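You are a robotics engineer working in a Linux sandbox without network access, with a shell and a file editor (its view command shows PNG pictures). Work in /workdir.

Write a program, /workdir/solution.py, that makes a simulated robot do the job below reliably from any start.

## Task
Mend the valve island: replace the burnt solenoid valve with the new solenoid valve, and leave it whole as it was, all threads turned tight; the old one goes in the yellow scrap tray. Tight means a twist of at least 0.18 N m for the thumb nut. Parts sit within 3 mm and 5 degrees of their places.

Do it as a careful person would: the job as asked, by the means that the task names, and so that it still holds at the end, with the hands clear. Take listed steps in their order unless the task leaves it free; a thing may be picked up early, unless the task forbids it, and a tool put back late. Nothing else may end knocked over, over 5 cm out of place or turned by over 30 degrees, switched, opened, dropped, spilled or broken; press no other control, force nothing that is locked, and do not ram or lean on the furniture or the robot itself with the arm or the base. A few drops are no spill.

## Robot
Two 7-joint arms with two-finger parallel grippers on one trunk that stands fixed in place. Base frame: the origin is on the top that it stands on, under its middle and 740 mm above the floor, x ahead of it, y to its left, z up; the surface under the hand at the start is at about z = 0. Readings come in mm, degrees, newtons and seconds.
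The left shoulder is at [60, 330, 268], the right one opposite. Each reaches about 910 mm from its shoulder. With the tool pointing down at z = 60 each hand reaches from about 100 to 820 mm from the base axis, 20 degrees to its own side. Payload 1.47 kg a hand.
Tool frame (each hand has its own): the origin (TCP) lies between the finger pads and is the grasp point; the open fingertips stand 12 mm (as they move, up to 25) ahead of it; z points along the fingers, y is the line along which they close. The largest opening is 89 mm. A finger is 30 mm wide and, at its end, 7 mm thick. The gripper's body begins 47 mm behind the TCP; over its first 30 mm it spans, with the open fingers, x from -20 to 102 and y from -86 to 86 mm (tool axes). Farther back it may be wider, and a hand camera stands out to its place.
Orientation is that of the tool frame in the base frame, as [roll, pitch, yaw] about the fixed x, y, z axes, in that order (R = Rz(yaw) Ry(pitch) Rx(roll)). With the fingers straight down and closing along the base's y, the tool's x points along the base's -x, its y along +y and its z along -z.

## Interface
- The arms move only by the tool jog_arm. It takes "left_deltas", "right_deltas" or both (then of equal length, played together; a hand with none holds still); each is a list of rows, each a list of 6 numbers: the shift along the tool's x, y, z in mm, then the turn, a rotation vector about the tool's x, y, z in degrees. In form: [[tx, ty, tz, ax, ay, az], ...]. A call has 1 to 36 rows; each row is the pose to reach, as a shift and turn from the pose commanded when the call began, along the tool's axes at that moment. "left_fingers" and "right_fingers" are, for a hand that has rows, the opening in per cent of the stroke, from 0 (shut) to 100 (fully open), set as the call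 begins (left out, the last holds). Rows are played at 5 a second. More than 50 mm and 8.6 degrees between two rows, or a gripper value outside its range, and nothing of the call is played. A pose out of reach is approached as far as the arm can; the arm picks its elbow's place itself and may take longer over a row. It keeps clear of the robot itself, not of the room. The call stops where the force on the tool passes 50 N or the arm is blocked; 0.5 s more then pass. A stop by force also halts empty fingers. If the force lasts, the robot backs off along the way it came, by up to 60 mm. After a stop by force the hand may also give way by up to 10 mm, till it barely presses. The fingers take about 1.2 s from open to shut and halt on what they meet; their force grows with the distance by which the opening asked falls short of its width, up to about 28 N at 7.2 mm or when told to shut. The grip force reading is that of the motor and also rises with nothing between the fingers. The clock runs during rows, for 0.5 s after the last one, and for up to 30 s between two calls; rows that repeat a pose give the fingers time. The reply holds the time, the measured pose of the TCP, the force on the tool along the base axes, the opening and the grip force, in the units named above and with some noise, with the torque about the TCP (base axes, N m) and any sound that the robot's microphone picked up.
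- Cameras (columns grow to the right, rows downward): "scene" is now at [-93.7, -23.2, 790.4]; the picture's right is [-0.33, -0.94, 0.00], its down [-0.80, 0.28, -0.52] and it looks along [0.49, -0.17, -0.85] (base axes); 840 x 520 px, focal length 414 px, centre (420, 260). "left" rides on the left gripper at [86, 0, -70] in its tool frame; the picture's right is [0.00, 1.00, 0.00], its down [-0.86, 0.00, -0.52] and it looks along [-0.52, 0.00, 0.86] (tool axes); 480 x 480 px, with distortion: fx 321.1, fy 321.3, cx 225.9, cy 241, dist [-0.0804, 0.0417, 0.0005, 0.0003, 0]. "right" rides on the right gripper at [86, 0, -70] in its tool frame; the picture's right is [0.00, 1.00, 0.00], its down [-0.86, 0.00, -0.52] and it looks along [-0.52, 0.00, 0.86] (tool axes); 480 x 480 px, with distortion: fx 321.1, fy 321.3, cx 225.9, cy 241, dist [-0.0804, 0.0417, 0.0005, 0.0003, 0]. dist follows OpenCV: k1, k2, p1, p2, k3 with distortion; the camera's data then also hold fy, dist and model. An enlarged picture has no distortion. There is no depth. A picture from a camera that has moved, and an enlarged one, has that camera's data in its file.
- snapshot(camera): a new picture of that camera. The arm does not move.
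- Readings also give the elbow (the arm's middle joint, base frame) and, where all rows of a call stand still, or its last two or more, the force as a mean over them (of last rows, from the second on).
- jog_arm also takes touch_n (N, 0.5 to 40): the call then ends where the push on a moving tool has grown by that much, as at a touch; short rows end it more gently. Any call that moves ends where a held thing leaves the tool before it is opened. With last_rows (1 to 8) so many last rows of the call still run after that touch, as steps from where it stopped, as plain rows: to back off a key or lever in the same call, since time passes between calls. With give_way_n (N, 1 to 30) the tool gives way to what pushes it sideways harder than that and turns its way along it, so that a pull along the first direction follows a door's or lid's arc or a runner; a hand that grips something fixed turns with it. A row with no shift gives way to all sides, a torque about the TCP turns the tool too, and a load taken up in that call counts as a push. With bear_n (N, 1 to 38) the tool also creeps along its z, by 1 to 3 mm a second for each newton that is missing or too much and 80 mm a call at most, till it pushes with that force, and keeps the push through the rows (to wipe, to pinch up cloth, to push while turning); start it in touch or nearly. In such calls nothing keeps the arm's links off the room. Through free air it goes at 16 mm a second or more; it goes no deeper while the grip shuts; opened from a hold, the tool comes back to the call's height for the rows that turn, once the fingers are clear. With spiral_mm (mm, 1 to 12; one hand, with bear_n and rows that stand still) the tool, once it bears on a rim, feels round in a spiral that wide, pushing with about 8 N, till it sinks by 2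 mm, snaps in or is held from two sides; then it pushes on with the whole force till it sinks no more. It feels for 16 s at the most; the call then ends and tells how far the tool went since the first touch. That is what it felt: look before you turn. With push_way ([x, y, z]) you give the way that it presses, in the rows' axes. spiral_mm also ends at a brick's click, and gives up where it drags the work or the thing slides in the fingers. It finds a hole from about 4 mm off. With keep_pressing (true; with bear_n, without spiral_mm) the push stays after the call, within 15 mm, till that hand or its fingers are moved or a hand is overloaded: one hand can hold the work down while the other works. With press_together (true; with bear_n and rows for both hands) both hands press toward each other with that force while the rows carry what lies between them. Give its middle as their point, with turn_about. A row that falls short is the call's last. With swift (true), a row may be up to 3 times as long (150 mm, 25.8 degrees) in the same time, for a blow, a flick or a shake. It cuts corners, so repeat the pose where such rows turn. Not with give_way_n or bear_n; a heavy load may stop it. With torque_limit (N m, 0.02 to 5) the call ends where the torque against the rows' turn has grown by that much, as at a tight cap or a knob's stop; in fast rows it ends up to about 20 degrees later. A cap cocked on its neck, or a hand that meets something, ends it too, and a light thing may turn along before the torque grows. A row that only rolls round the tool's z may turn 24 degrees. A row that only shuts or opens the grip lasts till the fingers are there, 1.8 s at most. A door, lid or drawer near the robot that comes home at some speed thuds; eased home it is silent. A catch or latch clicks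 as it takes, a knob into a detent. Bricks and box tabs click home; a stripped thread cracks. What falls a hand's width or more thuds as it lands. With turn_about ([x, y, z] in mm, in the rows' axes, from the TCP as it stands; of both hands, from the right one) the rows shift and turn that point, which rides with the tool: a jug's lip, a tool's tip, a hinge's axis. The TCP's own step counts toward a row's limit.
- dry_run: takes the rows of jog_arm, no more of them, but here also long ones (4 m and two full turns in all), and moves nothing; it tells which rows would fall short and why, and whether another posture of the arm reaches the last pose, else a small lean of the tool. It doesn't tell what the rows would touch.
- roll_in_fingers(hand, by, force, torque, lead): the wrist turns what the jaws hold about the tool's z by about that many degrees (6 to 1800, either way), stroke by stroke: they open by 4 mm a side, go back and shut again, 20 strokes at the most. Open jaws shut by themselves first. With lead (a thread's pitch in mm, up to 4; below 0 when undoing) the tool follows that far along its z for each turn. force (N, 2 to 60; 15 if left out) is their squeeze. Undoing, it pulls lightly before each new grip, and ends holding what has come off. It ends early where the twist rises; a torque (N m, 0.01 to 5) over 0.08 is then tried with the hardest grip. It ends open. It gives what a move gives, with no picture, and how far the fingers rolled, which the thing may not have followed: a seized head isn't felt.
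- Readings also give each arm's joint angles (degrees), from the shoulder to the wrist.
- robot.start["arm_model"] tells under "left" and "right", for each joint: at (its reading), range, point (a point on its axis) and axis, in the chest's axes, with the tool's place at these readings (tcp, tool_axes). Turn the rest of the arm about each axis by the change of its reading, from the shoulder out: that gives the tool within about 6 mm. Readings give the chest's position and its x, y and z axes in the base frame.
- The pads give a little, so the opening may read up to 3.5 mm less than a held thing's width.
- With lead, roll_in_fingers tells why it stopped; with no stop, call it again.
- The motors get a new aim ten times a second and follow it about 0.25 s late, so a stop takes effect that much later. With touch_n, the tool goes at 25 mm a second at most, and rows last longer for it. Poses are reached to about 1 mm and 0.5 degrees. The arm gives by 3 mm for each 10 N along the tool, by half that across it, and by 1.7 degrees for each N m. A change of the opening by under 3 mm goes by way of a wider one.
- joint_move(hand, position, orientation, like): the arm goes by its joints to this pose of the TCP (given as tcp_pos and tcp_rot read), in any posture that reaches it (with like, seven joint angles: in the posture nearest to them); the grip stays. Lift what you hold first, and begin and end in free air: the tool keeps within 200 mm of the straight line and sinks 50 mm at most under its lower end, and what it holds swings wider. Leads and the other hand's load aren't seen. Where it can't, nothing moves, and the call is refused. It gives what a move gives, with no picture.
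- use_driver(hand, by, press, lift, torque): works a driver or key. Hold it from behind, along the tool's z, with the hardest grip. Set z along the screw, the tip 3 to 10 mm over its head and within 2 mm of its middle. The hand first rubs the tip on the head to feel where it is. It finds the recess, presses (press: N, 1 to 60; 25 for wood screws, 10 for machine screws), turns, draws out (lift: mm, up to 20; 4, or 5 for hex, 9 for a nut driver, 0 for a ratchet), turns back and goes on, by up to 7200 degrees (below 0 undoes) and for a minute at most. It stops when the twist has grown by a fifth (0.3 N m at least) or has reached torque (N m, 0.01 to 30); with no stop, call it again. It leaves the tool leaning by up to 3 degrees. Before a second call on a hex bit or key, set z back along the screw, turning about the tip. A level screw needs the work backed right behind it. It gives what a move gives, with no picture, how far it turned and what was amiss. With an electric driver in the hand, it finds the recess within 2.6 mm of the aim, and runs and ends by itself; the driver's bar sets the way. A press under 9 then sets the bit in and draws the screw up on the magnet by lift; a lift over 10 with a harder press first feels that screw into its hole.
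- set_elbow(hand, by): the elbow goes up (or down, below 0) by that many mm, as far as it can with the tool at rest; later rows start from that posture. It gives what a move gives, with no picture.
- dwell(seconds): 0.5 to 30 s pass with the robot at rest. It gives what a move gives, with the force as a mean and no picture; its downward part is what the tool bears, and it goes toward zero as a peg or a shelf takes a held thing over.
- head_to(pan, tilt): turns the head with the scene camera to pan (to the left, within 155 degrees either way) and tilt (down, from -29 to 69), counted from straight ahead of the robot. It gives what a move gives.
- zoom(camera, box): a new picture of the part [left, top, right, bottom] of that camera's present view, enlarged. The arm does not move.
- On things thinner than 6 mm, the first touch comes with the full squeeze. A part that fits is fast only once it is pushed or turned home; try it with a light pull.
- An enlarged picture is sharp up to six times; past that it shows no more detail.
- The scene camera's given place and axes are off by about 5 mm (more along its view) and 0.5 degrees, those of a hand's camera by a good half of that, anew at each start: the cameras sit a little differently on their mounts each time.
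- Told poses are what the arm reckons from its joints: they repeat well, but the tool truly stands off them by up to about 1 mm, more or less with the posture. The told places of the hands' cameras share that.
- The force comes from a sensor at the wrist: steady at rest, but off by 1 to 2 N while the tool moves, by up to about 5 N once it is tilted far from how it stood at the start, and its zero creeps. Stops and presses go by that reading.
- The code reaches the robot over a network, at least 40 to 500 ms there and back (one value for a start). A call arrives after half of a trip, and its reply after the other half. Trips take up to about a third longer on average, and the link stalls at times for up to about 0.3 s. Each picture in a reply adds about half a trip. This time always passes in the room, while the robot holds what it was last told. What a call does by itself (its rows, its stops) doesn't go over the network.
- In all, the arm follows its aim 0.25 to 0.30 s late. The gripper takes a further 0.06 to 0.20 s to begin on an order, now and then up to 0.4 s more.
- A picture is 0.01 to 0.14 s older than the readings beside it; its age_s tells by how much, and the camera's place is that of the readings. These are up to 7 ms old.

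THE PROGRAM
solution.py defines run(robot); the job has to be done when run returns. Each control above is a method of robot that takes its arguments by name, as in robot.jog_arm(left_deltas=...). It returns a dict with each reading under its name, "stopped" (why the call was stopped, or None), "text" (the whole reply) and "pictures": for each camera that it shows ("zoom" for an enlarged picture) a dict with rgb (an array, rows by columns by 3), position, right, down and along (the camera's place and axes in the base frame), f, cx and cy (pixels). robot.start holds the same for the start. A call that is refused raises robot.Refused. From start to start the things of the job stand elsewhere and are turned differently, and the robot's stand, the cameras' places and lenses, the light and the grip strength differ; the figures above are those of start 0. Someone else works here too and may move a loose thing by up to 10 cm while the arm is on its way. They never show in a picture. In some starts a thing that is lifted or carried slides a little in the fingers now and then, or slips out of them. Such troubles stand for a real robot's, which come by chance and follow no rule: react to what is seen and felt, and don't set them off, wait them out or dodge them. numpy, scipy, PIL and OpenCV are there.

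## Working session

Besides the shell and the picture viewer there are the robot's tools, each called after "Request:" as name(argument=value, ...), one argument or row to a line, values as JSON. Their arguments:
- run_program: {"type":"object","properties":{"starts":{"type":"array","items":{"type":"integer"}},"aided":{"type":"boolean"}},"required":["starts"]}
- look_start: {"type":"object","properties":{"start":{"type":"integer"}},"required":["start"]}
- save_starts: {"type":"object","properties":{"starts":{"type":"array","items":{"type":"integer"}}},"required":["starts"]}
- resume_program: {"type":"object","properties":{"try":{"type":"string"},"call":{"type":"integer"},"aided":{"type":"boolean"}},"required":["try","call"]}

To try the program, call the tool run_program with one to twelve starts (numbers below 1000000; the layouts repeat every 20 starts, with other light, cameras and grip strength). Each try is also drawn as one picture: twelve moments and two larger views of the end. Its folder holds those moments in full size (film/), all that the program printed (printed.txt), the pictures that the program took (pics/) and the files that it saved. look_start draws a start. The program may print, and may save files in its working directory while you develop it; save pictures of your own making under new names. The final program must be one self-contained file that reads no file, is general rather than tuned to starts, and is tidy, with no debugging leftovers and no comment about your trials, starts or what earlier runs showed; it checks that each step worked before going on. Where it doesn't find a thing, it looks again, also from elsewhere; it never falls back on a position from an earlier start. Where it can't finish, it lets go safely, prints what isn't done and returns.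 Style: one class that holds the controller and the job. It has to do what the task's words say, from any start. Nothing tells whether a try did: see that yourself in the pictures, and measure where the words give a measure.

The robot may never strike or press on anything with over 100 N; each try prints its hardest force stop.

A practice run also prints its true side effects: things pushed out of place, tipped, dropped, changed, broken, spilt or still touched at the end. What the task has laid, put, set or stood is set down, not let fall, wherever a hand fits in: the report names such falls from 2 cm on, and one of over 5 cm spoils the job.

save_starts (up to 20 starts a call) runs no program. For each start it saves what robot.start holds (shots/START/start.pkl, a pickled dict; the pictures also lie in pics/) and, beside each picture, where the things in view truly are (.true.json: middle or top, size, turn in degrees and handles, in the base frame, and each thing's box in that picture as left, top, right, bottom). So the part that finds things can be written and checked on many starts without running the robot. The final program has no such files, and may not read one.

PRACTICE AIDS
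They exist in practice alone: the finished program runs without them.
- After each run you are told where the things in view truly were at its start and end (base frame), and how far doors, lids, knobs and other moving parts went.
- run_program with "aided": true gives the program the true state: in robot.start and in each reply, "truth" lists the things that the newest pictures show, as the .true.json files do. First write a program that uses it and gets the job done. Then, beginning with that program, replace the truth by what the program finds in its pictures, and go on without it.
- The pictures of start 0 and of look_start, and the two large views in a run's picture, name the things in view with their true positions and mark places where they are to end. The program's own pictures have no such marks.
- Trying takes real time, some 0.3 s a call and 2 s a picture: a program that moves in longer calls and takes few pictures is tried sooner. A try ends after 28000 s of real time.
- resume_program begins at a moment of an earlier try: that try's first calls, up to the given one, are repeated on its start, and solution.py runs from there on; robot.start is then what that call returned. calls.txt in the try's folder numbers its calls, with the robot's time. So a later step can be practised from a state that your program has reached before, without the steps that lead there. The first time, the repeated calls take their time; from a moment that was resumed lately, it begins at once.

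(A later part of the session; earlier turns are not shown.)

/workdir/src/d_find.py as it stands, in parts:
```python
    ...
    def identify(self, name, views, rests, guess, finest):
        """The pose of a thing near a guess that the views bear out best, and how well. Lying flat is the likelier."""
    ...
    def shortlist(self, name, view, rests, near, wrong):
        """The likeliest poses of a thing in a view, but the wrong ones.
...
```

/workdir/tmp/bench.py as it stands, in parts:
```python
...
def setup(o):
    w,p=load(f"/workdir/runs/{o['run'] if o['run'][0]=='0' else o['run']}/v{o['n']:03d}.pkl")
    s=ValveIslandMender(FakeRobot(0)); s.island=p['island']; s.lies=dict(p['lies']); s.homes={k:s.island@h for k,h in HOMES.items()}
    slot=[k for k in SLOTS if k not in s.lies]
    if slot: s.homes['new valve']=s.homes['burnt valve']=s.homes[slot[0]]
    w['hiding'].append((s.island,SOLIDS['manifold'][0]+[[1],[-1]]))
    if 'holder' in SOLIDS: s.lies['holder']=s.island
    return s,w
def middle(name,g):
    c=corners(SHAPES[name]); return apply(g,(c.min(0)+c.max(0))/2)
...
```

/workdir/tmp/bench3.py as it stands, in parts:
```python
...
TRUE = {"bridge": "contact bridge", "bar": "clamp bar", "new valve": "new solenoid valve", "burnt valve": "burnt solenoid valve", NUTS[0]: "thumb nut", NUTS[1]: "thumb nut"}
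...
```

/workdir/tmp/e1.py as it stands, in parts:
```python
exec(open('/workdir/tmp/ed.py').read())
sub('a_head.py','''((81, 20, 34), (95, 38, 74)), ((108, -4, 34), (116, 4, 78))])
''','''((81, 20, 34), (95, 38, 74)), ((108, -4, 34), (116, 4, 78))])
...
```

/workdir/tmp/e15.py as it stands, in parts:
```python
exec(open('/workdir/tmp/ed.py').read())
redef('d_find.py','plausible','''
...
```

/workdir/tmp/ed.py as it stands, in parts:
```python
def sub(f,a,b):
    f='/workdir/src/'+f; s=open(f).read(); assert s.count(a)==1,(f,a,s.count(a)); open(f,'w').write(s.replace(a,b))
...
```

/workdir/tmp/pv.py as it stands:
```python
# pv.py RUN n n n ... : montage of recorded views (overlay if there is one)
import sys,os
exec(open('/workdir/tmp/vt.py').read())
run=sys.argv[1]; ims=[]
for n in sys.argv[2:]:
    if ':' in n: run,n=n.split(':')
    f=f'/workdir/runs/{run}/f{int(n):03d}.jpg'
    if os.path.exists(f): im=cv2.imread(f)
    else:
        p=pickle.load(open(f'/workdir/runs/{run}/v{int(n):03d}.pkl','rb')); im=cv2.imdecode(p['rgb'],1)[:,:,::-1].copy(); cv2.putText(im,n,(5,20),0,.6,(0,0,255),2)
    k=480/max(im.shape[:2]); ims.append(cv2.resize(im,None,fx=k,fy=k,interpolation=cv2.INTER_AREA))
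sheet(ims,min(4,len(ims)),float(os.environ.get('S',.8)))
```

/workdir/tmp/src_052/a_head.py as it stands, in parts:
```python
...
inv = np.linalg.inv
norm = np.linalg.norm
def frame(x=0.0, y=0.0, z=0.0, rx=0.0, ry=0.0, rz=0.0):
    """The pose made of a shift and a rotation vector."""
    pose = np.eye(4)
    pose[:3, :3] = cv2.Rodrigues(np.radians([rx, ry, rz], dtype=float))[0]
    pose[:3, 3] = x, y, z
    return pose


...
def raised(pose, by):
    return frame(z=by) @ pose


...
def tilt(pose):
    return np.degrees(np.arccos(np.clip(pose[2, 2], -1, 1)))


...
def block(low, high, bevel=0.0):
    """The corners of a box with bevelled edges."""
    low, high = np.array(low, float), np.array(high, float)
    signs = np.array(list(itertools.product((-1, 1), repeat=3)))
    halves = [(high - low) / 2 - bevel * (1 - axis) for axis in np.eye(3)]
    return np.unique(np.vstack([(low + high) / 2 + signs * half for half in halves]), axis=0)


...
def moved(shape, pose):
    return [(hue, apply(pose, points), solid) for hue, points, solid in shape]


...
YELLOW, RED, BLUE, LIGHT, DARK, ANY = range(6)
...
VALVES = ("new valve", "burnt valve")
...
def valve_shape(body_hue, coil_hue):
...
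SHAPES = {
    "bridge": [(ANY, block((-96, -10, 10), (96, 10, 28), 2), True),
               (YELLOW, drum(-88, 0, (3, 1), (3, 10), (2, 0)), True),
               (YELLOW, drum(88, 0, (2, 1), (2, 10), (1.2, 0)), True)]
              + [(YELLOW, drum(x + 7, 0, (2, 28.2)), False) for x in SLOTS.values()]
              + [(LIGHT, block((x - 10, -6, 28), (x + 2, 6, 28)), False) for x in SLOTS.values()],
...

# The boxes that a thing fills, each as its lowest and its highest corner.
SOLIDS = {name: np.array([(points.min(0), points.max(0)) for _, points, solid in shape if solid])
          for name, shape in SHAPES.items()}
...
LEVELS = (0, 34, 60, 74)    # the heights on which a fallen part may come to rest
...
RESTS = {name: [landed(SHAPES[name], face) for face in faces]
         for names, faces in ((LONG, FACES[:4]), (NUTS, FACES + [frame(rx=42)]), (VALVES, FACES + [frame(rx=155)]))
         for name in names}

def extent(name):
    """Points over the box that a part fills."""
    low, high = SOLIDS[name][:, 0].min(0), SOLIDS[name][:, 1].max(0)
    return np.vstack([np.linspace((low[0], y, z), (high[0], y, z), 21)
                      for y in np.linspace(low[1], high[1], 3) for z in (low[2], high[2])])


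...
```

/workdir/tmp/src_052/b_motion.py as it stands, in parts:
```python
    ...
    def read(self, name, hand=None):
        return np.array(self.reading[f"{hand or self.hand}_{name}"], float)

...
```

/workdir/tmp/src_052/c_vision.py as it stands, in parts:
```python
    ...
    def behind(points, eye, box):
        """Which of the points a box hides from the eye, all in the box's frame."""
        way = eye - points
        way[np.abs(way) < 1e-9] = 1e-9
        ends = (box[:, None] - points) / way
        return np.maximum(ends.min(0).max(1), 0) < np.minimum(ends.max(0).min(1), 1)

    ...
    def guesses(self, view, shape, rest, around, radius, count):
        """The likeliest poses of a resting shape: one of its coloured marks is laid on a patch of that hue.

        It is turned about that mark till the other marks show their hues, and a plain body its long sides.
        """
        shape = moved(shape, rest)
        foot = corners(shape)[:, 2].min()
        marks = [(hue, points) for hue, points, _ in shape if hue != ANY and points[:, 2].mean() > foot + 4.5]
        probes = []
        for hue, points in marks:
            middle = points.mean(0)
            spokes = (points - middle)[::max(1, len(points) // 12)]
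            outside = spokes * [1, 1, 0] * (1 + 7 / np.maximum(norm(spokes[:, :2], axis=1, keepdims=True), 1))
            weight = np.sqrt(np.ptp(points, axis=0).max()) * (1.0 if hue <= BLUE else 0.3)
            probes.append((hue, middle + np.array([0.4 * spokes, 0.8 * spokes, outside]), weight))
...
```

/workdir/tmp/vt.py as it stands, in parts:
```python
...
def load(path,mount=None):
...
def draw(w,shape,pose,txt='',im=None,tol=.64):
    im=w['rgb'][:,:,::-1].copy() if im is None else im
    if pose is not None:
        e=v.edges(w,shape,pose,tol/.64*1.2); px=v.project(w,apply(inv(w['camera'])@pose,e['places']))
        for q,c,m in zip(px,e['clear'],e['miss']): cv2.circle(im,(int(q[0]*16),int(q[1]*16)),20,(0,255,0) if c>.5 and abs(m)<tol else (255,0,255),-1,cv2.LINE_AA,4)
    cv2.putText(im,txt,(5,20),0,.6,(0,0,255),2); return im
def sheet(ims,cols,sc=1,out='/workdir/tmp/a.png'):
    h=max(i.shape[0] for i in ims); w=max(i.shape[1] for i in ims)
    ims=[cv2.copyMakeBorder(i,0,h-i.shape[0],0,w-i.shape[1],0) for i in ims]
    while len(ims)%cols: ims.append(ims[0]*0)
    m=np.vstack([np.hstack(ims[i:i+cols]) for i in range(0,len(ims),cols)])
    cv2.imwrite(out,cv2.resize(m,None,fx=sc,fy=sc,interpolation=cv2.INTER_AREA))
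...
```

Request:
run_program(
  starts=[513,514,516,517,518,519,523,532],
  aided=true,
)

```text
start 513: the program ran to its end; ended at 599 s after 253 calls; force stops 0; side effects: none; picture: runs/054_start513/film.png
truly, at the start (base frame, mm): clamp bar middle [345.0, -178.0, 69.0], turned -45.0 degrees; solenoid valve middle [308.0, -125.0, 50.0], turned -45.0 degrees; solenoid valve middle [331.0, -147.0, 50.0], turned -45.0 degrees; solenoid valve middle [354.0, -170.0, 50.0], turned -45.0 degrees; new solenoid valve middle [245.0, -219.0, 25.0], turned 150.0 degrees; solenoid valve middle [399.0, -215.0, 50.0], turned -45.0 degrees; thumb nut middle [266.0, -99.0, 72.0], turned -45.0 degrees; thumb nut middle [424.0, -257.0, 72.0], turned -45.0 degrees; contact bridge middle [366.0, -158.0, 78.0], turned -45.0 degrees; burnt solenoid valve middle [376.0, -192.0, 50.0], turned -45.0 degrees; yellow scrap tray top [573.0, -375.0, 4.0], turned -45.0 degrees; leaflet middle [463.0, 75.0, 133.0], turned -49.0 degrees; scrap tray middle [573.0, -375.0, 15.0], turned -45.0 degrees; valve holder middle [170.0, 28.0, 8.0], turned -45.0 degrees
truly, at the end (base frame, mm): clamp bar middle [297.0, -398.0, 11.0], turned -45.0 degrees; solenoid valve middle [308.0, -125.0, 50.0], turned -45.0 degrees; solenoid valve middle [331.0, -147.0, 50.0], turned -45.0 degrees; solenoid valve middle [354.0, -170.0, 50.0], turned -45.0 degrees; new solenoid valve middle [245.0, -219.0, 25.0], turned 150.0 degrees; solenoid valve middle [399.0, -215.0, 50.0], turned -45.0 degrees; thumb nut middle [211.0, -45.0, 8.0], turned -77.0 degrees; thumb nut middle [487.0, -305.0, 8.0], turned -112.0 degrees; contact bridge middle [356.0, -351.0, 10.0], turned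 -51.0 degrees; burnt solenoid valve middle [450.0, -372.0, 20.0], turned -10.0 degrees; yellow scrap tray top [572.0, -375.0, 4.0], turned -45.0 degrees; scrap tray middle [572.0, -375.0, 15.0], turned -45.0 degrees
drop 6 burnt valve
The burnt valve slipped out of the fingers.
Stopped: the burnt valve is nowhere to be seen. Not done: put the burnt valve in the tray; plug the new valve in; lay the clamp bar on; tighten the nut at A; tighten the nut at E; plug the contact bridge on.

start 514: the program ran to its end; ended at 1227 s after 546 calls; force stops 0; side effects: none; picture: runs/054_start514/film.png
truly, at the start (base frame, mm): clamp bar middle [345.0, -178.0, 69.0], turned -45.0 degrees; solenoid valve middle [308.0, -125.0, 50.0], turned -45.0 degrees; solenoid valve middle [331.0, -147.0, 50.0], turned -45.0 degrees; solenoid valve middle [354.0, -170.0, 50.0], turned -45.0 degrees; new solenoid valve middle [309.0, 20.0, 25.0], turned -27.0 degrees; solenoid valve middle [399.0, -215.0, 50.0], turned -45.0 degrees; thumb nut middle [266.0, -99.0, 72.0], turned -45.0 degrees; thumb nut middle [424.0, -257.0, 72.0], turned -45.0 degrees; contact bridge middle [366.0, -158.0, 78.0], turned -45.0 degrees; burnt solenoid valve middle [376.0, -192.0, 50.0], turned -45.0 degrees; yellow scrap tray top [573.0, -375.0, 4.0], turned -45.0 degrees; leaflet middle [574.0, -28.0, 133.0], turned -48.0 degrees; scrap tray middle [573.0, -375.0, 15.0], turned -45.0 degrees; valve holder middle [170.0, 28.0, 8.0], turned -45.0 degrees
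truly, at the end (base frame, mm): clamp bar middle [345.0, -177.0, 69.0], turned -45.0 degrees; solenoid valve middle [308.0, -125.0, 50.0], turned -45.0 degrees; solenoid valve middle [331.0, -147.0, 50.0], turned -45.0 degrees; solenoid valve middle [354.0, -170.0, 50.0], turned -45.0 degrees; new solenoid valve middle [376.0, -192.0, 50.0], turned -45.0 degrees; solenoid valve middle [399.0, -215.0, 50.0], turned -45.0 degrees; thumb nut middle [266.0, -99.0, 72.0], turned -58.0 degrees; thumb nut middle [424.0, -257.0, 72.0], turned 27.0 degrees; contact bridge middle [366.0, -158.0, 78.0], turned -45.0 degrees; burnt solenoid valve middle [573.0, -375.0, 29.0], turned -45.0 degrees; yellow scrap tray top [573.0, -375.0, 4.0], turned -45.0 degrees; leaflet middle [575.0, -27.0, 133.0], turned -48.0 degrees; valve holder middle [170.0, 28.0, 8.0], turned -45.0 degrees; scrap tray middle [573.0, -375.0, 15.0], turned -45.0 degrees
drop 1 bridge
The bridge slipped out of the fingers.
drop 7 new valve
The new valve slipped out of the fingers.
The new valve slipped out of the fingers.
The new valve has slid far in the fingers.
The new valve slipped out of the fingers.

start 516: the program ran to its end; ended at 1129 s after 431 calls; force stops 0; side effects: none; picture: runs/054_start516/film.png
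truly, at the start (base frame, mm): clamp bar middle [345.0, -108.0, 69.0], turned -45.0 degrees; solenoid valve middle [308.0, -54.0, 50.0], turned -45.0 degrees; solenoid valve middle [331.0, -76.0, 50.0], turned -45.0 degrees; solenoid valve middle [354.0, -99.0, 50.0], turned -45.0 degrees; new solenoid valve middle [201.0, -62.0, 25.0], turned -116.0 degrees; solenoid valve middle [399.0, -144.0, 50.0], turned -45.0 degrees; thumb nut middle [266.0, -28.0, 72.0], turned -45.0 degrees; thumb nut middle [424.0, -187.0, 72.0], turned -45.0 degrees; contact bridge middle [366.0, -87.0, 78.0], turned -45.0 degrees; burnt solenoid valve middle [376.0, -122.0, 50.0], turned -45.0 degrees; yellow scrap tray top [573.0, -304.0, 4.0], turned -45.0 degrees; leaflet middle [599.0, 12.0, 133.0], turned -44.0 degrees; valve holder middle [170.0, 99.0, 8.0], turned -45.0 degrees; scrap tray middle [573.0, -304.0, 15.0], turned -45.0 degrees
truly, at the end (base frame, mm): clamp bar middle [346.0, -107.0, 69.0], turned -45.0 degrees; solenoid valve middle [308.0, -54.0, 50.0], turned -45.0 degrees; solenoid valve middle [331.0, -76.0, 50.0], turned -45.0 degrees; solenoid valve middle [354.0, -99.0, 50.0], turned -45.0 degrees; new solenoid valve middle [376.0, -122.0, 50.0], turned -45.0 degrees; solenoid valve middle [399.0, -144.0, 50.0], turned -45.0 degrees; thumb nut middle [266.0, -28.0, 72.0], turned -61.0 degrees; thumb nut middle [424.0, -187.0, 72.0], turned -72.0 degrees; contact bridge middle [366.0, -87.0, 78.0], turned -45.0 degrees; burnt solenoid valve middle [574.0, -305.0, 29.0], turned 135.0 degrees; yellow scrap tray top [573.0, -304.0, 4.0], turned -45.0 degrees; leaflet middle [599.0, 12.0, 133.0], turned -44.0 degrees; valve holder middle [170.0, 99.0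, 8.0], turned -45.0 degrees; scrap tray middle [573.0, -304.0, 15.0], turned -45.0 degrees
drop 1 bridge
The bridge slipped out of the fingers.
drop 7 new valve
The new valve slipped out of the fingers.
drop 11 bridge
The bridge slipped out of the fingers.

start 517: the program ran to its end; ended at 1784 s after 646 calls; force stops 0; side effects: none; picture: runs/054_start517/film.png
truly, at the start (base frame, mm): clamp bar middle [345.0, -108.0, 69.0], turned -45.0 degrees; solenoid valve middle [308.0, -54.0, 50.0], turned -45.0 degrees; solenoid valve middle [331.0, -76.0, 50.0], turned -45.0 degrees; solenoid valve middle [354.0, -99.0, 50.0], turned -45.0 degrees; new solenoid valve middle [230.0, 38.0, 25.0], turned -61.0 degrees; solenoid valve middle [399.0, -144.0, 50.0], turned -45.0 degrees; thumb nut middle [266.0, -28.0, 72.0], turned -45.0 degrees; thumb nut middle [424.0, -187.0, 72.0], turned -45.0 degrees; contact bridge middle [366.0, -87.0, 78.0], turned -45.0 degrees; burnt solenoid valve middle [376.0, -122.0, 50.0], turned -45.0 degrees; yellow scrap tray top [573.0, -304.0, 4.0], turned -45.0 degrees; scrap tray middle [573.0, -304.0, 15.0], turned -45.0 degrees; leaflet middle [560.0, 57.0, 133.0], turned -40.0 degrees; valve holder middle [170.0, 99.0, 8.0], turned -45.0 degrees
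truly, at the end (base frame, mm): clamp bar middle [346.0, -107.0, 69.0], turned -45.0 degrees; solenoid valve middle [308.0, -54.0, 50.0], turned -45.0 degrees; solenoid valve middle [331.0, -76.0, 50.0], turned -45.0 degrees; solenoid valve middle [354.0, -99.0, 50.0], turned -45.0 degrees; new solenoid valve middle [376.0, -122.0, 50.0], turned -45.0 degrees; solenoid valve middle [399.0, -144.0, 50.0], turned -45.0 degrees; thumb nut middle [266.0, -28.0, 72.0], turned -176.0 degrees; thumb nut middle [424.0, -187.0, 72.0], turned -153.0 degrees; contact bridge middle [366.0, -87.0, 78.0], turned -45.0 degrees; burnt solenoid valve middle [573.0, -304.0, 29.0], turned 134.0 degrees; yellow scrap tray top [573.0, -304.0, 4.0], turned -45.0 degrees; leaflet middle [560.0, 57.0, 133.0], turned -40.0 degrees; valve holder middle [170.0, 99.0, 8.0], turned -45.0 degrees; scrap tray middle [573.0, -304.0, 15.0], turned -45.0 degrees
drop 3 nut at E
The nut at E slipped out of the fingers.
drop 6 burnt valve
The burnt valve slipped out of the fingers.
drop 8 bar
The bar slipped out of the fingers.
drop 10 nut at E
The nut at E slipped out of the fingers.
drop 11 bridge
The bridge slipped out of the fingers.

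start 518: the program ran to its end; ended at 1231 s after 474 calls; force stops 0; side effects: none; picture: runs/054_start518/film.png
truly, at the start (base frame, mm): clamp bar middle [310.0, -143.0, 69.0], turned -45.0 degrees; solenoid valve middle [273.0, -89.0, 50.0], turned -45.0 degrees; solenoid valve middle [296.0, -112.0, 50.0], turned -45.0 degrees; solenoid valve middle [318.0, -134.0, 50.0], turned -45.0 degrees; new solenoid valve middle [128.0, 185.0, 25.0], turned -113.0 degrees; solenoid valve middle [363.0, -180.0, 50.0], turned -45.0 degrees; thumb nut middle [231.0, -64.0, 72.0], turned -45.0 degrees; thumb nut middle [389.0, -222.0, 72.0], turned -45.0 degrees; contact bridge middle [330.0, -122.0, 78.0], turned -45.0 degrees; burnt solenoid valve middle [341.0, -157.0, 50.0], turned -45.0 degrees; yellow scrap tray top [537.0, -340.0, 4.0], turned -45.0 degrees; leaflet middle [498.0, 52.0, 133.0], turned -50.0 degrees; scrap tray middle [537.0, -340.0, 15.0], turned -45.0 degrees; valve holder middle [134.0, 64.0, 8.0], turned -45.0 degrees
truly, at the end (base frame, mm): clamp bar middle [322.0, -225.0, 11.0], turned -45.0 degrees; solenoid valve middle [273.0, -89.0, 50.0], turned -45.0 degrees; solenoid valve middle [296.0, -112.0, 50.0], turned -45.0 degrees; solenoid valve middle [318.0, -134.0, 50.0], turned -45.0 degrees; new solenoid valve middle [128.0, 185.0, 25.0], turned -113.0 degrees; solenoid valve middle [363.0, -180.0, 50.0], turned -45.0 degrees; thumb nut middle [169.0, -113.0, 8.0], turned -43.0 degrees; thumb nut middle [731.0, -389.0, 8.0], turned -113.0 degrees; contact bridge middle [302.0, -248.0, 14.0], turned -45.0 degrees; burnt solenoid valve middle [341.0, -157.0, 50.0], turned -45.0 degrees; yellow scrap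 tray top [538.0, -340.0, 4.0], turned -45.0 degrees; scrap tray middle [538.0, -340.0, 15.0], turned -45.0 degrees; leaflet middle [498.0, 52.0, 133.0], turned -50.0 degrees; valve holder middle [134.0, 64.0, 8.0], turned -45.0 degrees
drop 3 nut at E
The nut at E slipped out of the fingers.
drop 4 bar
The bar slipped out of the fingers.
Stopped: the bar cannot be gripped. Not done: take the clamp bar off; find the burnt valve; put the burnt valve in the tray; plug the new valve in; lay the clamp bar on; tighten the nut at A; tighten the nut at E; plug the contact bridge on.

start 519: the program ran to its end; ended at 578 s after 259 calls; force stops 0; side effects: none; picture: runs/054_start519/film.png
truly, at the start (base frame, mm): clamp bar middle [345.0, -178.0, 69.0], turned -45.0 degrees; solenoid valve middle [308.0, -125.0, 50.0], turned -45.0 degrees; solenoid valve middle [331.0, -147.0, 50.0], turned -45.0 degrees; solenoid valve middle [354.0, -170.0, 50.0], turned -45.0 degrees; new solenoid valve middle [273.0, 162.0, 25.0], turned 56.0 degrees; solenoid valve middle [399.0, -215.0, 50.0], turned -45.0 degrees; thumb nut middle [266.0, -99.0, 72.0], turned -45.0 degrees; thumb nut middle [424.0, -257.0, 72.0], turned -45.0 degrees; contact bridge middle [366.0, -158.0, 78.0], turned -45.0 degrees; burnt solenoid valve middle [376.0, -192.0, 50.0], turned -45.0 degrees; yellow scrap tray top [573.0, -375.0, 4.0], turned -45.0 degrees; leaflet middle [597.0, -60.0, 133.0], turned -50.0 degrees; scrap tray middle [573.0, -375.0, 15.0], turned -45.0 degrees; valve holder middle [170.0, 28.0, 8.0], turned -45.0 degrees
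truly, at the end (base frame, mm): clamp bar middle [295.0, -355.0, 11.0], turned -45.0 degrees; solenoid valve middle [308.0, -125.0, 50.0], turned -45.0 degrees; solenoid valve middle [331.0, -147.0, 50.0], turned -45.0 degrees; solenoid valve middle [354.0, -170.0, 50.0], turned -45.0 degrees; solenoid valve middle [399.0, -215.0, 50.0], turned -45.0 degrees; thumb nut middle [478.0, -313.0, 8.0], turned -105.0 degrees; contact bridge middle [281.0, -242.0, 14.0], turned -45.0 degrees; burnt solenoid valve middle [556.0, -431.0, 24.0], turned -138.0 degrees; yellow scrap tray top [571.0, -375.0, 4.0], turned -45.0 degrees; scrap tray middle [571.0, -375.0, 15.0], turned -45.0 degrees; leaflet middle [597.0, -60.0, 133.0], turned -50.0 degrees
drop 6 burnt valve
The burnt valve slipped out of the fingers.
Stopped: the burnt valve is nowhere to be seen. Not done: put the burnt valve in the tray; plug the new valve in; lay the clamp bar on; tighten the nut at A; tighten the nut at E; plug the contact bridge on.

start 523: the program ran to its end; ended at 705 s after 260 calls; force stops 0; side effects: vi burnt was dropped, not set down; picture: runs/054_start523/film.png
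truly, at the start (base frame, mm): clamp bar middle [345.0, -108.0, 69.0], turned -45.0 degrees; solenoid valve middle [308.0, -54.0, 50.0], turned -45.0 degrees; solenoid valve middle [331.0, -76.0, 50.0], turned -45.0 degrees; solenoid valve middle [354.0, -99.0, 50.0], turned -45.0 degrees; new solenoid valve middle [266.0, -138.0, 25.0], turned -43.0 degrees; solenoid valve middle [399.0, -144.0, 50.0], turned -45.0 degrees; thumb nut middle [266.0, -28.0, 72.0], turned -45.0 degrees; thumb nut middle [424.0, -187.0, 72.0], turned -45.0 degrees; contact bridge middle [366.0, -87.0, 78.0], turned -45.0 degrees; burnt solenoid valve middle [376.0, -122.0, 50.0], turned -45.0 degrees; yellow scrap tray top [573.0, -304.0, 4.0], turned -45.0 degrees; leaflet middle [593.0, 10.0, 133.0], turned -43.0 degrees; scrap tray middle [573.0, -304.0, 15.0], turned -45.0 degrees; valve holder middle [170.0, 99.0, 8.0], turned -45.0 degrees
truly, at the end (base frame, mm): clamp bar middle [294.0, -299.0, 11.0], turned -45.0 degrees; solenoid valve middle [308.0, -54.0, 50.0], turned -45.0 degrees; solenoid valve middle [331.0, -76.0, 50.0], turned -45.0 degrees; solenoid valve middle [354.0, -99.0, 50.0], turned -45.0 degrees; new solenoid valve middle [266.0, -138.0, 25.0], turned -43.0 degrees; solenoid valve middle [399.0, -144.0, 50.0], turned -45.0 degrees; thumb nut middle [241.0, 34.0, 8.0], turned 2.0 degrees; thumb nut middle [484.0, -237.0, 8.0], turned 149.0 degrees; contact bridge middle [366.0, -270.0, 14.0], turned -45.0 degrees; burnt solenoid valve middle [579.0, -139.0, 20.0], turned -43.0 degrees; yellow scrap tray top [573.0, -304.0, 4.0], turned -45.0 degrees; scrap tray middle [573.0, -304.0, 15.0], turned -45.0 degrees; leaflet middle [594.0, 11.0, 133.0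], turned -42.0 degrees
The nut at A slipped out of the fingers.
drop 6 burnt valve
The burnt valve slipped out of the fingers.
Stopped: the burnt valve is nowhere to be seen. Not done: put the burnt valve in the tray; plug the new valve in; lay the clamp bar on; tighten the nut at A; tighten the nut at E; plug the contact bridge on.

start 532: the program ran to its end; ended at 752 s after 300 calls; force stops 0; side effects: none; picture: runs/054_start532/film.png
truly, at the start (base frame, mm): clamp bar middle [317.0, 150.0, 69.0], turned -135.0 degrees; solenoid valve middle [370.0, 187.0, 50.0], turned -135.0 degrees; solenoid valve middle [348.0, 164.0, 50.0], turned -135.0 degrees; solenoid valve middle [325.0, 142.0, 50.0], turned -135.0 degrees; new solenoid valve middle [420.0, 329.0, 25.0], turned -49.0 degrees; solenoid valve middle [280.0, 96.0, 50.0], turned -135.0 degrees; thumb nut middle [396.0, 229.0, 72.0], turned -135.0 degrees; thumb nut middle [238.0, 71.0, 72.0], turned -135.0 degrees; contact bridge middle [337.0, 130.0, 78.0], turned -135.0 degrees; burnt solenoid valve middle [303.0, 119.0, 50.0], turned -135.0 degrees; yellow scrap tray top [120.0, -78.0, 4.0], turned -135.0 degrees; leaflet middle [564.0, 69.0, 133.0], turned -123.0 degrees; valve holder middle [523.0, 325.0, 8.0], turned -135.0 degrees
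truly, at the end (base frame, mm): clamp bar middle [317.0, 149.0, 69.0], turned -135.0 degrees; solenoid valve middle [370.0, 187.0, 50.0], turned -135.0 degrees; solenoid valve middle [348.0, 164.0, 50.0], turned -135.0 degrees; solenoid valve middle [325.0, 142.0, 50.0], turned -135.0 degrees; new solenoid valve middle [303.0, 119.0, 50.0], turned -135.0 degrees; solenoid valve middle [280.0, 96.0, 50.0], turned -135.0 degrees; thumb nut middle [396.0, 229.0, 72.0], turned -117.0 degrees; thumb nut middle [238.0, 71.0, 72.0], turned -153.0 degrees; contact bridge middle [337.0, 130.0, 79.0], turned -135.0 degrees; burnt solenoid valve middle [120.0, -78.0, 29.0], turned -135.0 degrees; yellow scrap tray top [120.0, -78.0, 4.0], turned -135.0 degrees; leaflet middle [564.0, 69.0, 133.0], turned -123.0 degrees; valve holder middle [523.0, 325.0, 8.0], turned -135.0 degrees; scrap tray middle [120.0, -78.0, 15.0], turned -135.0 degrees
drop 1 bridge
The bridge slipped out of the fingers.
```

```bash
cd /workdir; cat tmp/bench3_post.txt | cut -c1-120; for s in 513 519 523; do echo "== $s"; awk '/DROP burnt/{p=1} p' runs/054_start$s/log.txt | grep -E "^#.*look|ident|DROP|FOUND|FAILED" | grep -B1 -E "ident|DROP" | grep -v "^--" | sed -E 's/\[ +/[/g; s/  +/ /g; s/ d\[[^]]*\]//; s/ .*\/look/ look/; s/ \[[0-9, ]*\]$//' | cut -c1-130 | paste -sd' ' | sed 's/ #/\n#/g' | head -14; done
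```

```text
248 198
046_start504 214 burnt valve there [312.   4.  14.] e6.4 dt2 tt90 s0.27
045_start509 502 nut at A there [108. -59.  13.] e78.8 dt90 tt0 s0.42
148 cases 148 there; t 10.6
== 513
 DROP burnt valve at [269.1 32.5 107. ] x[-0.94 0.34 -0. ] z[-0. 0. 1.]
#152 look right  ident1 burnt valve 0.33 at [211.6 15.7 28. ] x[0.15 -0.99 0. ] z[-0.99 -0.15 0. ] err[-24.1 74.4 8. ] truetilt155
#153 look right  ident1 burnt valve 0.32 at [220.4 21.8 57.6] x[0.25 -0.97 0.04] z[-0.96 -0.24 0.16] err[-14.6 78.3 41.5] truetilt155
#154 look right  ident1 burnt valve 0.30 at [214. 20. 40.2] x[-0.3 0.95 -0.03] z[-0.95 -0.29 0.13] err[-20.8 75.2 23.3] truetilt155
#155 look right  ident1 burnt valve 0.31 at [132.9 -171.5 0. ] x[0.47 -0.88 0. ] z[0. 0. 1.] err[-78.5 -109.1 4.6] truetilt155
#156 look right  ident1 burnt valve 0.33 at [132.7 -171.8 0. ] x[0.47 -0.88 0. ] z[0. 0. 1.] err[-78.7 -109.4 4.6] truetilt155
#157 look right  ident1 burnt valve 0.32 at [132.5 -172.1 0. ] x[0.47 -0.88 0. ] z[0. 0. 1.] err[-79. -109.7 4.6] truetilt155
#160 look right  ident1 burnt valve 0.38 at [209.5 21.2 57.2] x[0.41 -0.91 0.04] z[-0.91 -0.41 -0.02] err[-24.4 73.5 36.8] truetilt155
#161 look right  ident1 burnt valve 0.28 at [209.3 15.6 50.2] x[-0.03 1. -0.09] z[-1. -0.03 -0.05] err[-26.7 77.2 28.9] truetilt155
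#162 look right  ident1 burnt valve 0.28 at [206. 13.2 28. ] x[-0.01 1. 0. ] z[-1. -0.01 0. ] err[-30.1 75.4 8. ] truetilt155
#163 look right  ident1 burnt valve 0.32 at [209.9 15.9 53.6] x[-0.02 1. -0.09] z[-1. -0.03 -0.07] err[-26.1 77.6 31.8] truetilt155
#164 look right  ident1 burnt valve 0.30 at [210.4 16.2 54.6] x[-0.06 0.99 -0.09] z[-1. -0.06 -0.06] err[-25.6 77. 33.1] truetilt155
#167 look right  ident1 burnt valve 0.25 at [236.8 38.4 5.9] x[-0.99 0. 0.17] z[0.17 -0.09 0.98] err[29.5 98.6 10. ] truetilt155
#168 look right  ident1 burnt valve 0.29 at [218.2 -103.6 28. ] x[0.94 -0.34 0. ] z[0.34 0.94 0. ] err[15. -18. 8.] truetilt155
== 519
 DROP burnt valve at [262.8 33.5 107. ] x[-0.91 0.42 -0. ] z[-0. 0. 1.]
#154 look right  ident1 burnt valve 0.12 at [249.9 33. 0. ] x[-0.83 0.56 -0. ] z[-0. 0. 1.] err[-77.3 61.4 0.6] truetilt155
#155 look right  ident1 burnt valve 0.31 at [285.1 -34.8 10. ] x[-0. -0. 1.] z[1. 0.02 0. ] err[-17.5 -6. -14. ] truetilt155
#156 look right  ident1 burnt valve 0.24 at [302. -29.3 -0. ] x[1. -0.06 0. ] z[0. 0. 1.] err[-25.2 -0.9 0.6] truetilt155
#157 look right  ident1 burnt valve 0.26 at [302. -29.2 0. ] x[1. -0.04 0. ] z[0. 0. 1.] err[-25.2 -0.9 0.6] truetilt155
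#158 look right  ident1 burnt valve 0.33 at [101.5 -145.5 -0. ] x[0.42 -0.91 0. ] z[0. 0. 1.] err[-225.7 -117.1 0.6] truetilt155
#159 look right  ident1 burnt valve 0.34 at [101.8 -145.2 -0. ] x[0.42 -0.91 0. ] z[0. 0. 1.] err[-225.4 -116.8 0.6] truetilt155
#162 look right  ident1 burnt valve 0.28 at [281.9 -19.6 27.3] x[0.22 0.97 -0.13] z[0.95 -0.19 0.24] err[-21.8 4.2 9.1] truetilt155
#163 look right  ident1 burnt valve 0.27 at [305.5 -29.4 -0. ] x[1. -0.06 0. ] z[0. 0. 1.] err[-21.7 -1. 0.6] truetilt155
#164 look right  ident1 burnt valve 0.24 at [308.6 -58.6 53.5] x[-0.95 -0.31 -0.09] z[-0.28 0.92 -0.27] err[-25.4 -7.5 23. ] truetilt155
#165 look right  ident1 burnt valve 0.23 at [305.2 -29.2 -0. ] x[1. -0.02 0. ] z[0. 0. 1.] err[-22. -0.9 0.6] truetilt155
#166 look right  ident1 burnt valve 0.23 at [305.5 -29.6 -0. ] x[1. -0.07 0. ] z[0. 0. 1.] err[-21.6 -1.2 0.6] truetilt155
#169 look right  ident1 burnt valve 0.15 at [249.8 35.7 0. ] x[-1. 0. -0.] z[-0. 0. 1.] err[-77.4 64. 0.6] truetilt155
#170 look right  ident1 burnt valve 0.28 at [303. -32.2 0. ] x[-1. -0.01 0. ] z[0. 0. 1.] err[-24.2 -3.9 0.6] truetilt155
== 523
 DROP burnt valve at [189.5 39.8 106. ] x[1. 0. -0.] z[0. 0. 1.]
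#155 look right  ident1 burnt valve 0.46 at [189.8 100.1 28. ] x[-1. -0.08 0. ] z[-0.08 1. 0. ] err[0.5 -19. 8. ] truetilt155
#161 look right  ident3 burnt valve 0.28 at [187.2 121. -0. ] x[0.9 0.43 0. ] z[0. 0. 1.] err[-0.2 -22.7 4.6] truetilt155
#164 look right  ident1 burnt valve 0.44 at [185. 146.2 26. ] x[1. 0.03 0.09] z[0.01 -0.98 0.22] err[-2.2 -21.5 11.4] truetilt155
#165 look right  ident1 burnt valve 0.50 at [187.2 102.9 31. ] x[-0.99 -0.08 -0.07] z[-0.07 0.99 -0.11] err[-1.9 -16.4 8.3] truetilt155
#171 look right  ident3 burnt valve 0.29 at [189.6 110.3 37.2] x[-1. 0.03 0.07] z[-0. 0.9 -0.43] err[2.2 -11.1 6.6] truetilt155
#174 look right  ident1 burnt valve 0.47 at [187.4 143.6 28. ] x[1. 0.05 0. ] z[0.05 -1. 0. ] err[1.2 -24.7 8. ] truetilt155
#180 look right  ident3 burnt valve 0.26 at [182.6 132.7 -0. ] x[0.91 0.41 0. ] z[0. 0. 1.] err[-4.8 -11. 4.6] truetilt155
#182 look scene  ident1 burnt valve 0.36 at [184.1 2.1 66.2] x[0.43 -0.9 0.08] z[-0.88 -0.44 -0.2 ] err[-24.8 -152.4 41.3] truetilt155
#183 look scene  ident1 burnt valve 0.44 at [110.3 -169.5 28. ] x[0.19 -0.98 0. ] z[-0.98 -0.19 0. ] err[-101.2 -317.8 8. ] truetilt155
#184 look scene  ident1 burnt valve 0.38 at [112.6 -169.6 28. ] x[-0.03 1. 0. ] z[-1. -0.03 0. ] err[-99.3 -313.9 8. ] truetilt155
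#185 look scene  ident1 burnt valve 0.41 at [114.1 -169.4 28. ] x[-0.03 1. 0. ] z[-1. -0.03 0. ] err[-97.8 -313.8 8. ] truetilt155
#186 look scene  ident1 burnt valve 0.39 at [111.1 -170. 28. ] x[0.13 -0.99 0. ] z[-0.99 -0.13 0. ] err[-100.7 -317. 8. ] truetilt155
#189 look right  ident1 burnt valve 0.32 at [214.6 9.2 28. ] x[-0.01 -1. 0. ] z[-1. 0.01 0. ] err[2.6 -134.3 8. ] truetilt155
```

```bash
cd /workdir && S=0.8 python3 tmp/pv.py 054_start513 151 168 054_start519:155 054_start523:159
```

```text
(no output)
```

View /workdir/tmp/a.png

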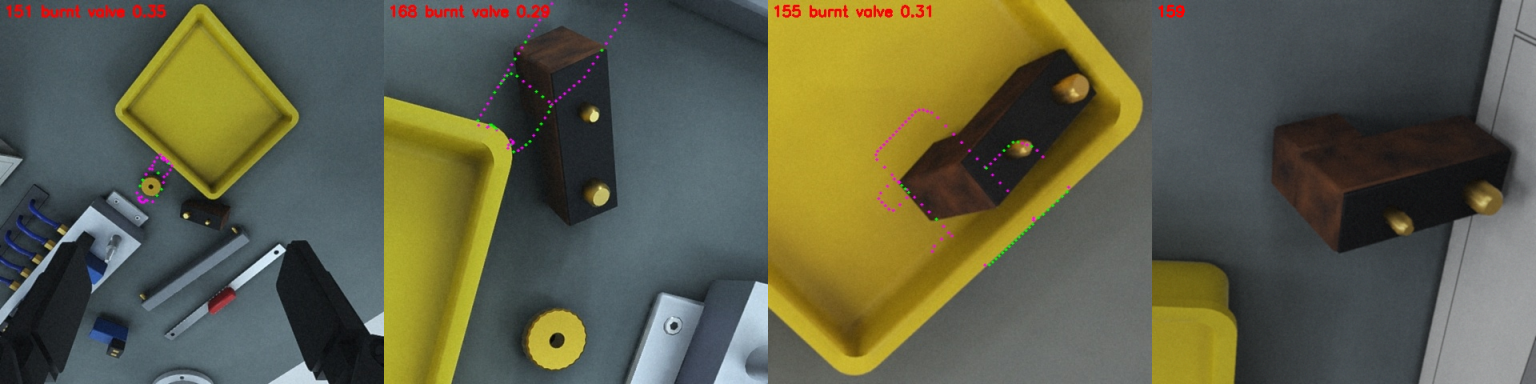

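```bash
cd /workdir && sed -n '1,/def fit_flat/p' src/c_vision.py; sed -n '/def patches/,/^    def guesses/p' src/c_vision.py
```

```text
    # ------------------------------------------------------------------ seeing

    @staticmethod
    def lens(picture):
        return {"f": picture["f"], "centre": np.array([picture["cx"], picture["cy"]]),
                "size": np.array(picture["rgb"].shape[1::-1])}

    def carrier(self, camera):
        return self.tool(camera) if camera in HANDS else np.eye(4)

    def note_camera(self, camera, picture):
        pose = frame(*picture["position"])
        axes = np.transpose([picture["right"], picture["down"], picture["along"]])
        pose[:3, :3] = Rotation.from_matrix(axes).as_matrix()
        self.lenses[camera], self.mount[camera] = self.lens(picture), inv(self.carrier(camera)) @ pose

    def make_view(self, picture, camera):
        """A picture with its camera's pose, its colour channels and the fingers in it."""
        rgb = cv2.GaussianBlur(picture["rgb"].astype(np.float32), (0, 0), 1.0)
        tint = rgb / (rgb.mean(2, keepdims=True) + 1)
        greyish = np.ptp(tint, axis=2) < 0.45
        if greyish.mean() > 0.1:
            rgb /= np.maximum(np.median(tint[greyish], axis=0), 0.5)
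        r, g, b = rgb.transpose(2, 0, 1)
        top = rgb.max(2) + 20
        light = np.log(rgb.mean(2) + 15)
        light = (light - np.median(light)) / 0.5
        channels = np.dstack([(np.minimum(r, g) - b) / top / 0.3, (r - np.maximum(g, b)) / top / 0.4,
                              (b - np.maximum(r, (r + g) / 2)) / top / 0.3, light])
        channels[..., :3] = np.maximum(channels[..., :3], 0)
        view = {**self.lens(picture), "camera": self.carrier(camera) @ self.mount[camera],
                "channels": channels.astype(np.float32), "hiding": []}
        if camera in HANDS:
            half = self.read("opening", camera) / 2
            tip = tip_reach(2 * half)
            fingers = [((-16, half, tip - 44), (16, half + 8, tip + 1)), ((-11, half, -60), (11, half + 15, tip - 9)),
                       ((-12, half, -60), (12, half + 50, tip - 38))]
            view["hiding"] = [(self.tool(camera) @ side, np.array(box, float))
                              for side in (np.eye(4), frame(rz=180)) for box in fingers]
        return view

    @staticmethod
    def project(view, points):
        """The pixels of points that are given in the camera's frame."""
        return view["centre"] + view["f"] * points[..., :2] / np.maximum(points[..., 2:], 1.0)

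    @staticmethod
    def cast(view, pixels, height):
        """Where the rays through these pixels come down to a height."""
        flat = (np.asarray(pixels, float) - view["centre"]) / view["f"]
        rays = np.concatenate([flat, np.ones_like(flat[..., :1])], -1) @ view["camera"][:3, :3].T
        eye = view["camera"][:3, 3]
        return eye + rays * (height - eye[2]) / np.minimum(rays[..., 2:], -1e-3)

    @staticmethod
    def sample(view, pixels):
        """The channels at these pixels."""
        flat = pixels.reshape(-1, 2).astype(np.float32)
        count = len(flat)
        flat = np.resize(flat, (count // 512 + 1, 512, 2))
        values = cv2.remap(view["channels"], flat, None, cv2.INTER_LINEAR, borderMode=cv2.BORDER_REPLICATE)
        return values.reshape(-1, 4)[:count].reshape(*pixels.shape[:-1], 4)

    @staticmethod
    def in_picture(view, pixels, margin=3):
        return np.all((pixels > margin) & (pixels < view["size"] - 1 - margin), axis=-1)

    @staticmethod
    def behind(points, eye, box):
        """Which of the points a box hides from the eye, all in the box's frame."""
        way = eye - points
        way[np.abs(way) < 1e-9] = 1e-9
        ends = (box[:, None] - points) / way
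        return np.maximum(ends.min(0).max(1), 0) < np.minimum(ends.max(0).min(1), 1)

    def outline(self, view, shape, pose):
        """Visible points on the outlines of a shape's marks, with their outward normals and hues."""
        to_camera = inv(view["camera"]) @ pose
        found = []
        for index, (hue, points, _) in enumerate(shape):
            seen = apply(to_camera, points)
            if seen[:, 2].min() < 15:
                continue
            pixels = self.project(view, seen)
            hull = cv2.convexHull(pixels.astype(np.float32), returnPoints=False)[:, 0]
            sides = pixels[np.roll(hull, -1)] - pixels[hull]
            lengths = np.maximum(norm(sides, axis=1), 1e-6)
            count = int(np.clip(lengths.sum() / 8, 12, 64))
            dues = np.minimum(lengths, lengths.sum() / 8)
            along = (np.arange(count) + 0.5) * dues.sum() / count
            side = np.searchsorted(np.cumsum(dues), along)
            share = ((along - np.cumsum(dues)[side]) / dues[side] + 1)[:, None]
            places = points[hull[side]] * (1 - share) + points[np.roll(hull, -1)[side]] * share
            normals = sides[side][:, ::-1] * [1, -1] / lengths[side, None]
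            found.append(np.c_[places, normals, np.full(count, hue), np.full(count, index)])
        found = np.vstack(found + [np.zeros((0, 7))])
        places = found[:, :3]
        keep = self.in_picture(view, self.project(view, apply(to_camera, places)))
        for index, (_, points, solid) in enumerate(shape):
            if solid:
                box = np.array([points.min(0) + 0.6, points.max(0) - 0.6])
                keep &= (found[:, 6] == index) | ~self.behind(places, inv(to_camera)[:3, 3], box)
        for place, box in view["hiding"]:
            keep &= ~self.behind(apply(inv(place) @ pose, places), apply(inv(place), view["camera"][:3, 3]), box)
        return places[keep], found[keep, 3:5], found[keep, 5].astype(int)

    def edges(self, view, shape, pose, reach):
        """For each outline point the best edge within reach (mm) of it, and how clear that edge is."""
        places, normals, hues = self.outline(view, shape, pose)
        seen = apply(inv(view["camera"]) @ pose, places)
        pixels = self.project(view, seen)
        scale = view["f"] / seen[:, 2]
        steps = np.linspace(-1, 1, 41)
        offsets = steps * np.maximum(reach * scale, 2.0)[:, None]
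        gap = np.maximum(2.0, 0.15 * reach * scale)[:, None]
        inner, outer = (self.sample(view, pixels[:, None] + normals[:, None] * (offsets + sign * gap)[..., None])
                        for sign in (-1, 1))
        drop = inner - outer
        drop = np.dstack([drop, -drop[..., LIGHT], norm(drop * [0.7, 0.7, 0.7, 1.5], axis=2)])
        drop = drop[np.arange(len(hues)), :, hues]
        strength = np.tanh(np.maximum(drop, 0) / 0.8) * np.exp(-0.7 * steps ** 2)
        peak = strength.argmax(1)
        near = np.abs(offsets - np.take_along_axis(offsets, peak[:, None], 1)) <= 1.5 * gap
        weights = near * np.maximum(drop - 0.6 * np.take_along_axis(drop, peak[:, None], 1), 0) + 1e-9
        offset = (weights * offsets).sum(1) / weights.sum(1)
        return {"places": places, "normals": normals, "hues": hues, "scale": scale, "miss": offset / scale,
                "pixels": pixels + normals * offset[:, None],
                "clear": np.clip(np.take_along_axis(drop, peak[:, None], 1)[:, 0] / 0.3, 0, 1)}

    def fit(self, views, shape, model, spread, reaches):
        """Fit model(x, view) -> (pose of the shape, pose of the camera) to the edges in the views.

        spread is how far each of x is expected to lie from zero. Returns x and the share
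        of the outline that the pictures bear out.
        """
        spread = np.array(spread, float)
        x = np.zeros(len(spread))

        def measure(reach):
            poses = [model(x, view) for view in views]
            return [self.edges({**view, "camera": camera}, shape, pose, reach)
                    for view, (pose, camera) in zip(views, poses)]

        def misfit(x, found, soft):
            rows = []
            for view, edge in zip(views, found):
                pose, camera = model(x, view)
                gap = self.project(view, apply(inv(camera) @ pose, edge["places"])) - edge["pixels"]
                gap = (gap * edge["normals"]).sum(1) / edge["scale"] / soft
                rows.append(edge["clear"] * np.sign(gap) * np.sqrt(np.log1p(gap ** 2)))
            return np.concatenate(rows + [x / spread])

        for reach in reaches:
            x = least_squares(misfit, x, args=(measure(reach), reach / 4), x_scale=spread, max_nfev=12).x
        found = measure(1.5 * reaches[-1])
        borne = np.concatenate([edge["clear"] * (np.abs(edge["miss"]) < 0.8 * reaches[-1]) for edge in found])
        return x, borne.sum() / (len(borne) + 10)

    def fit_pose(self, views, shape, guess, axes, spread, reaches):
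        """Refine a pose by shifts along and turns about the given axes; one with no spread is left out."""
        free = np.flatnonzero(spread)

        def model(x, view):
            return axes @ frame(*x @ np.eye(6)[free]) @ inv(axes) @ guess, view["camera"]

        x, score = self.fit(views, shape, model, np.array(spread)[free], reaches)
        return model(x, views[0])[0], score

    def fit_flat(self, views, shape, guesses, reaches, doubt=0):
    def patches(view, hue):
        """The patches of a hue, as (middle, number of pixels)."""
        _, _, stats, middles = cv2.connectedComponentsWithStats((view["channels"][..., hue] > 0.55).astype(np.uint8))
        return [(middle, count) for middle, count in zip(middles[1:], stats[1:, 4]) if count >= 6]

    def guesses(self, view, shape, rest, around, radius, count):
```

```bash
cd /workdir && cp -r src tmp/src_054 && cat > tmp/e16.py <<'EOF'
exec(open('/workdir/tmp/ed.py').read())
sub('a_head.py','''# The boxes that a thing fills''','''UPTURNED_VALVE = [*valve_shape(ANY, ANY)[:2], *valve_shape(ANY, ANY)[4:], (DARK, block((-9.5, -27.5, 9), (9.5, 27.5, 9)), False)]

# The boxes that a thing fills''')
sub('a_head.py','''def extent(name):''','''def aspect(shape, eye):
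    """A shape as it looks from a place in its frame. From below, a valve's black sole hides most of its colour."""
    return UPTURNED_VALVE if eye[2] < -0.5 * norm(eye) and any(shape is SHAPES[name] for name in VALVES) else shape


def extent(name):''')
sub('c_vision.py','''        to_camera = inv(view["camera"]) @ pose
        found = []
''','''        to_camera = inv(view["camera"]) @ pose
        eye = inv(to_camera)[:3, 3]
        shape, found = aspect(shape, eye), []
''')
sub('c_vision.py','''~self.behind(places, inv(to_camera)[:3, 3], box)''','''~self.behind(places, eye, box)''')
sub('c_vision.py','''        shape = moved(shape, rest)
''','''        shape = moved(aspect(shape, rest[2, :3]), rest)
''')
EOF
python3 tmp/e16.py; cat > tmp/t50.py <<'EOF'
exec(open('/workdir/tmp/bench3.py').read().split("def one3")[0])
name='burnt valve'; rests=[raised(r,l) for l in LEVELS for r in RESTS[name]]
def setup2(run,n):
    s,w=setup(dict(run=run,n=n)); p=pickle.load(open(f"/workdir/runs/{run}/v{n:03d}.pkl",'rb'))
    w['hiding']+=[(s.lies['tray'],b+[[1],[-1]]) for b in SOLIDS['tray'][1:]]
    T=[t for t in p['truth'] or [] if t['name']==TRUE[name] and 'centre' in t]
    return s,w,T[0] if T else None
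def wide(a):
    s,w,T=setup2(*a)
    if T is None: return a,None
    G=s.shortlist(name,w,rests,s.lies.get(name),[])
    return a,[(round(norm(middle(name,g)-T['centre'])),round(tilt(g))) for g in G]
def close(a):
    run,ns=a; ws=[]
    for n in ns: s,w,T=setup2(run,n); ws.append(w)
    g=frame(*T['centre']*np.array([1,1,0])+[15,10,0])
    pose,score=s.identify(name,ws,rests,g,1.0 if len(ns)>1 else 1.2)
    cv2.imwrite(f'/workdir/tmp/u{ns[0]}.png',draw(ws[-1],SHAPES[name],pose,'%.2f'%score))
    return a,(middle(name,pose)-T['centre']).round(1),round(tilt(pose)),round(score,2)
if __name__=='__main__':
    from multiprocessing import Pool
    W=[]
    for r in ('054_start513','054_start519','054_start523'):
        L=open(f'/workdir/runs/{r}/log.txt').read().split('DROP burnt')[1]
        W+=[(r,int(n)) for n in re.findall(r'#(\d+) \S*recognise/look \w+ \[0, 0, (?:480, 480|840, 520)\]',L)[:4]]
    P=Pool(2)
    for r in P.imap(close,[('054_start513',[168]),('054_start519',[155]),('054_start523',[155]),('054_start523',[157,159,161])]): print(r,flush=True)
    for r in P.imap(wide,W): print(r,flush=True)
    sheet([cv2.imread(f'/workdir/tmp/u{n}.png') for n in (168,155,157)],3,.8)
EOF
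time python3 tmp/t50.py
```

```text
(('054_start513', [168]), array([-0.7,  0.8, -1.1]), 155, np.float64(0.74))
(('054_start519', [155]), array([10.5, -3.6, 35.4]), 171, np.float64(0.41))
(('054_start523', [155]), array([-0.7,  0.1, -1.1]), 155, np.float64(0.78))
(('054_start523', [157, 159, 161]), array([-0.4, -0. , -1.1]), 155, np.float64(0.74))
(('054_start513', 151), [(2, 155), (39, 155), (107, 0), (202, 155), (207, 180), (80, 90)])
(('054_start513', 159), [(2, 155), (36, 155), (106, 0), (80, 90), (94, 90), (80, 0)])
(('054_start513', 166), [(1, 155), (35, 155), (110, 0), (175, 180), (22, 90), (37, 90)])
(('054_start513', 171), [(110, 0), (275, 180), (253, 155), (324, 155), (295, 155), (271, 180)])
(('054_start519', 153), [(248, 155), (118, 155), (93, 0), (6, 155), (284, 155), (30, 155)])
(('054_start519', 161), [(231, 180), (118, 155), (6, 155), (96, 0), (20, 0), (32, 155)])
(('054_start519', 168), [(118, 155), (92, 0), (6, 155), (36, 180), (24, 0), (246, 180)])
(('054_start519', 173), [(395, 180), (431, 155), (416, 180), (398, 155), (284, 90), (298, 155)])
(('054_start523', 154), [(2, 155), (17, 90), (215, 180), (45, 180), (113, 0), (24, 90)])
(('054_start523', 163), [(2, 155), (22, 0), (107, 0), (47, 155), (137, 90), (38, 90)])
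(('054_start523', 173), [(10, 155), (20, 0), (51, 180), (219, 180), (107, 0), (172, 155)])
(('054_start523', 181), [(21, 0), (19, 90), (109, 0), (288, 180), (262, 155), (306, 180)])
real	0m45.840s
user	1m16.568s
sys	0m0.388s
```

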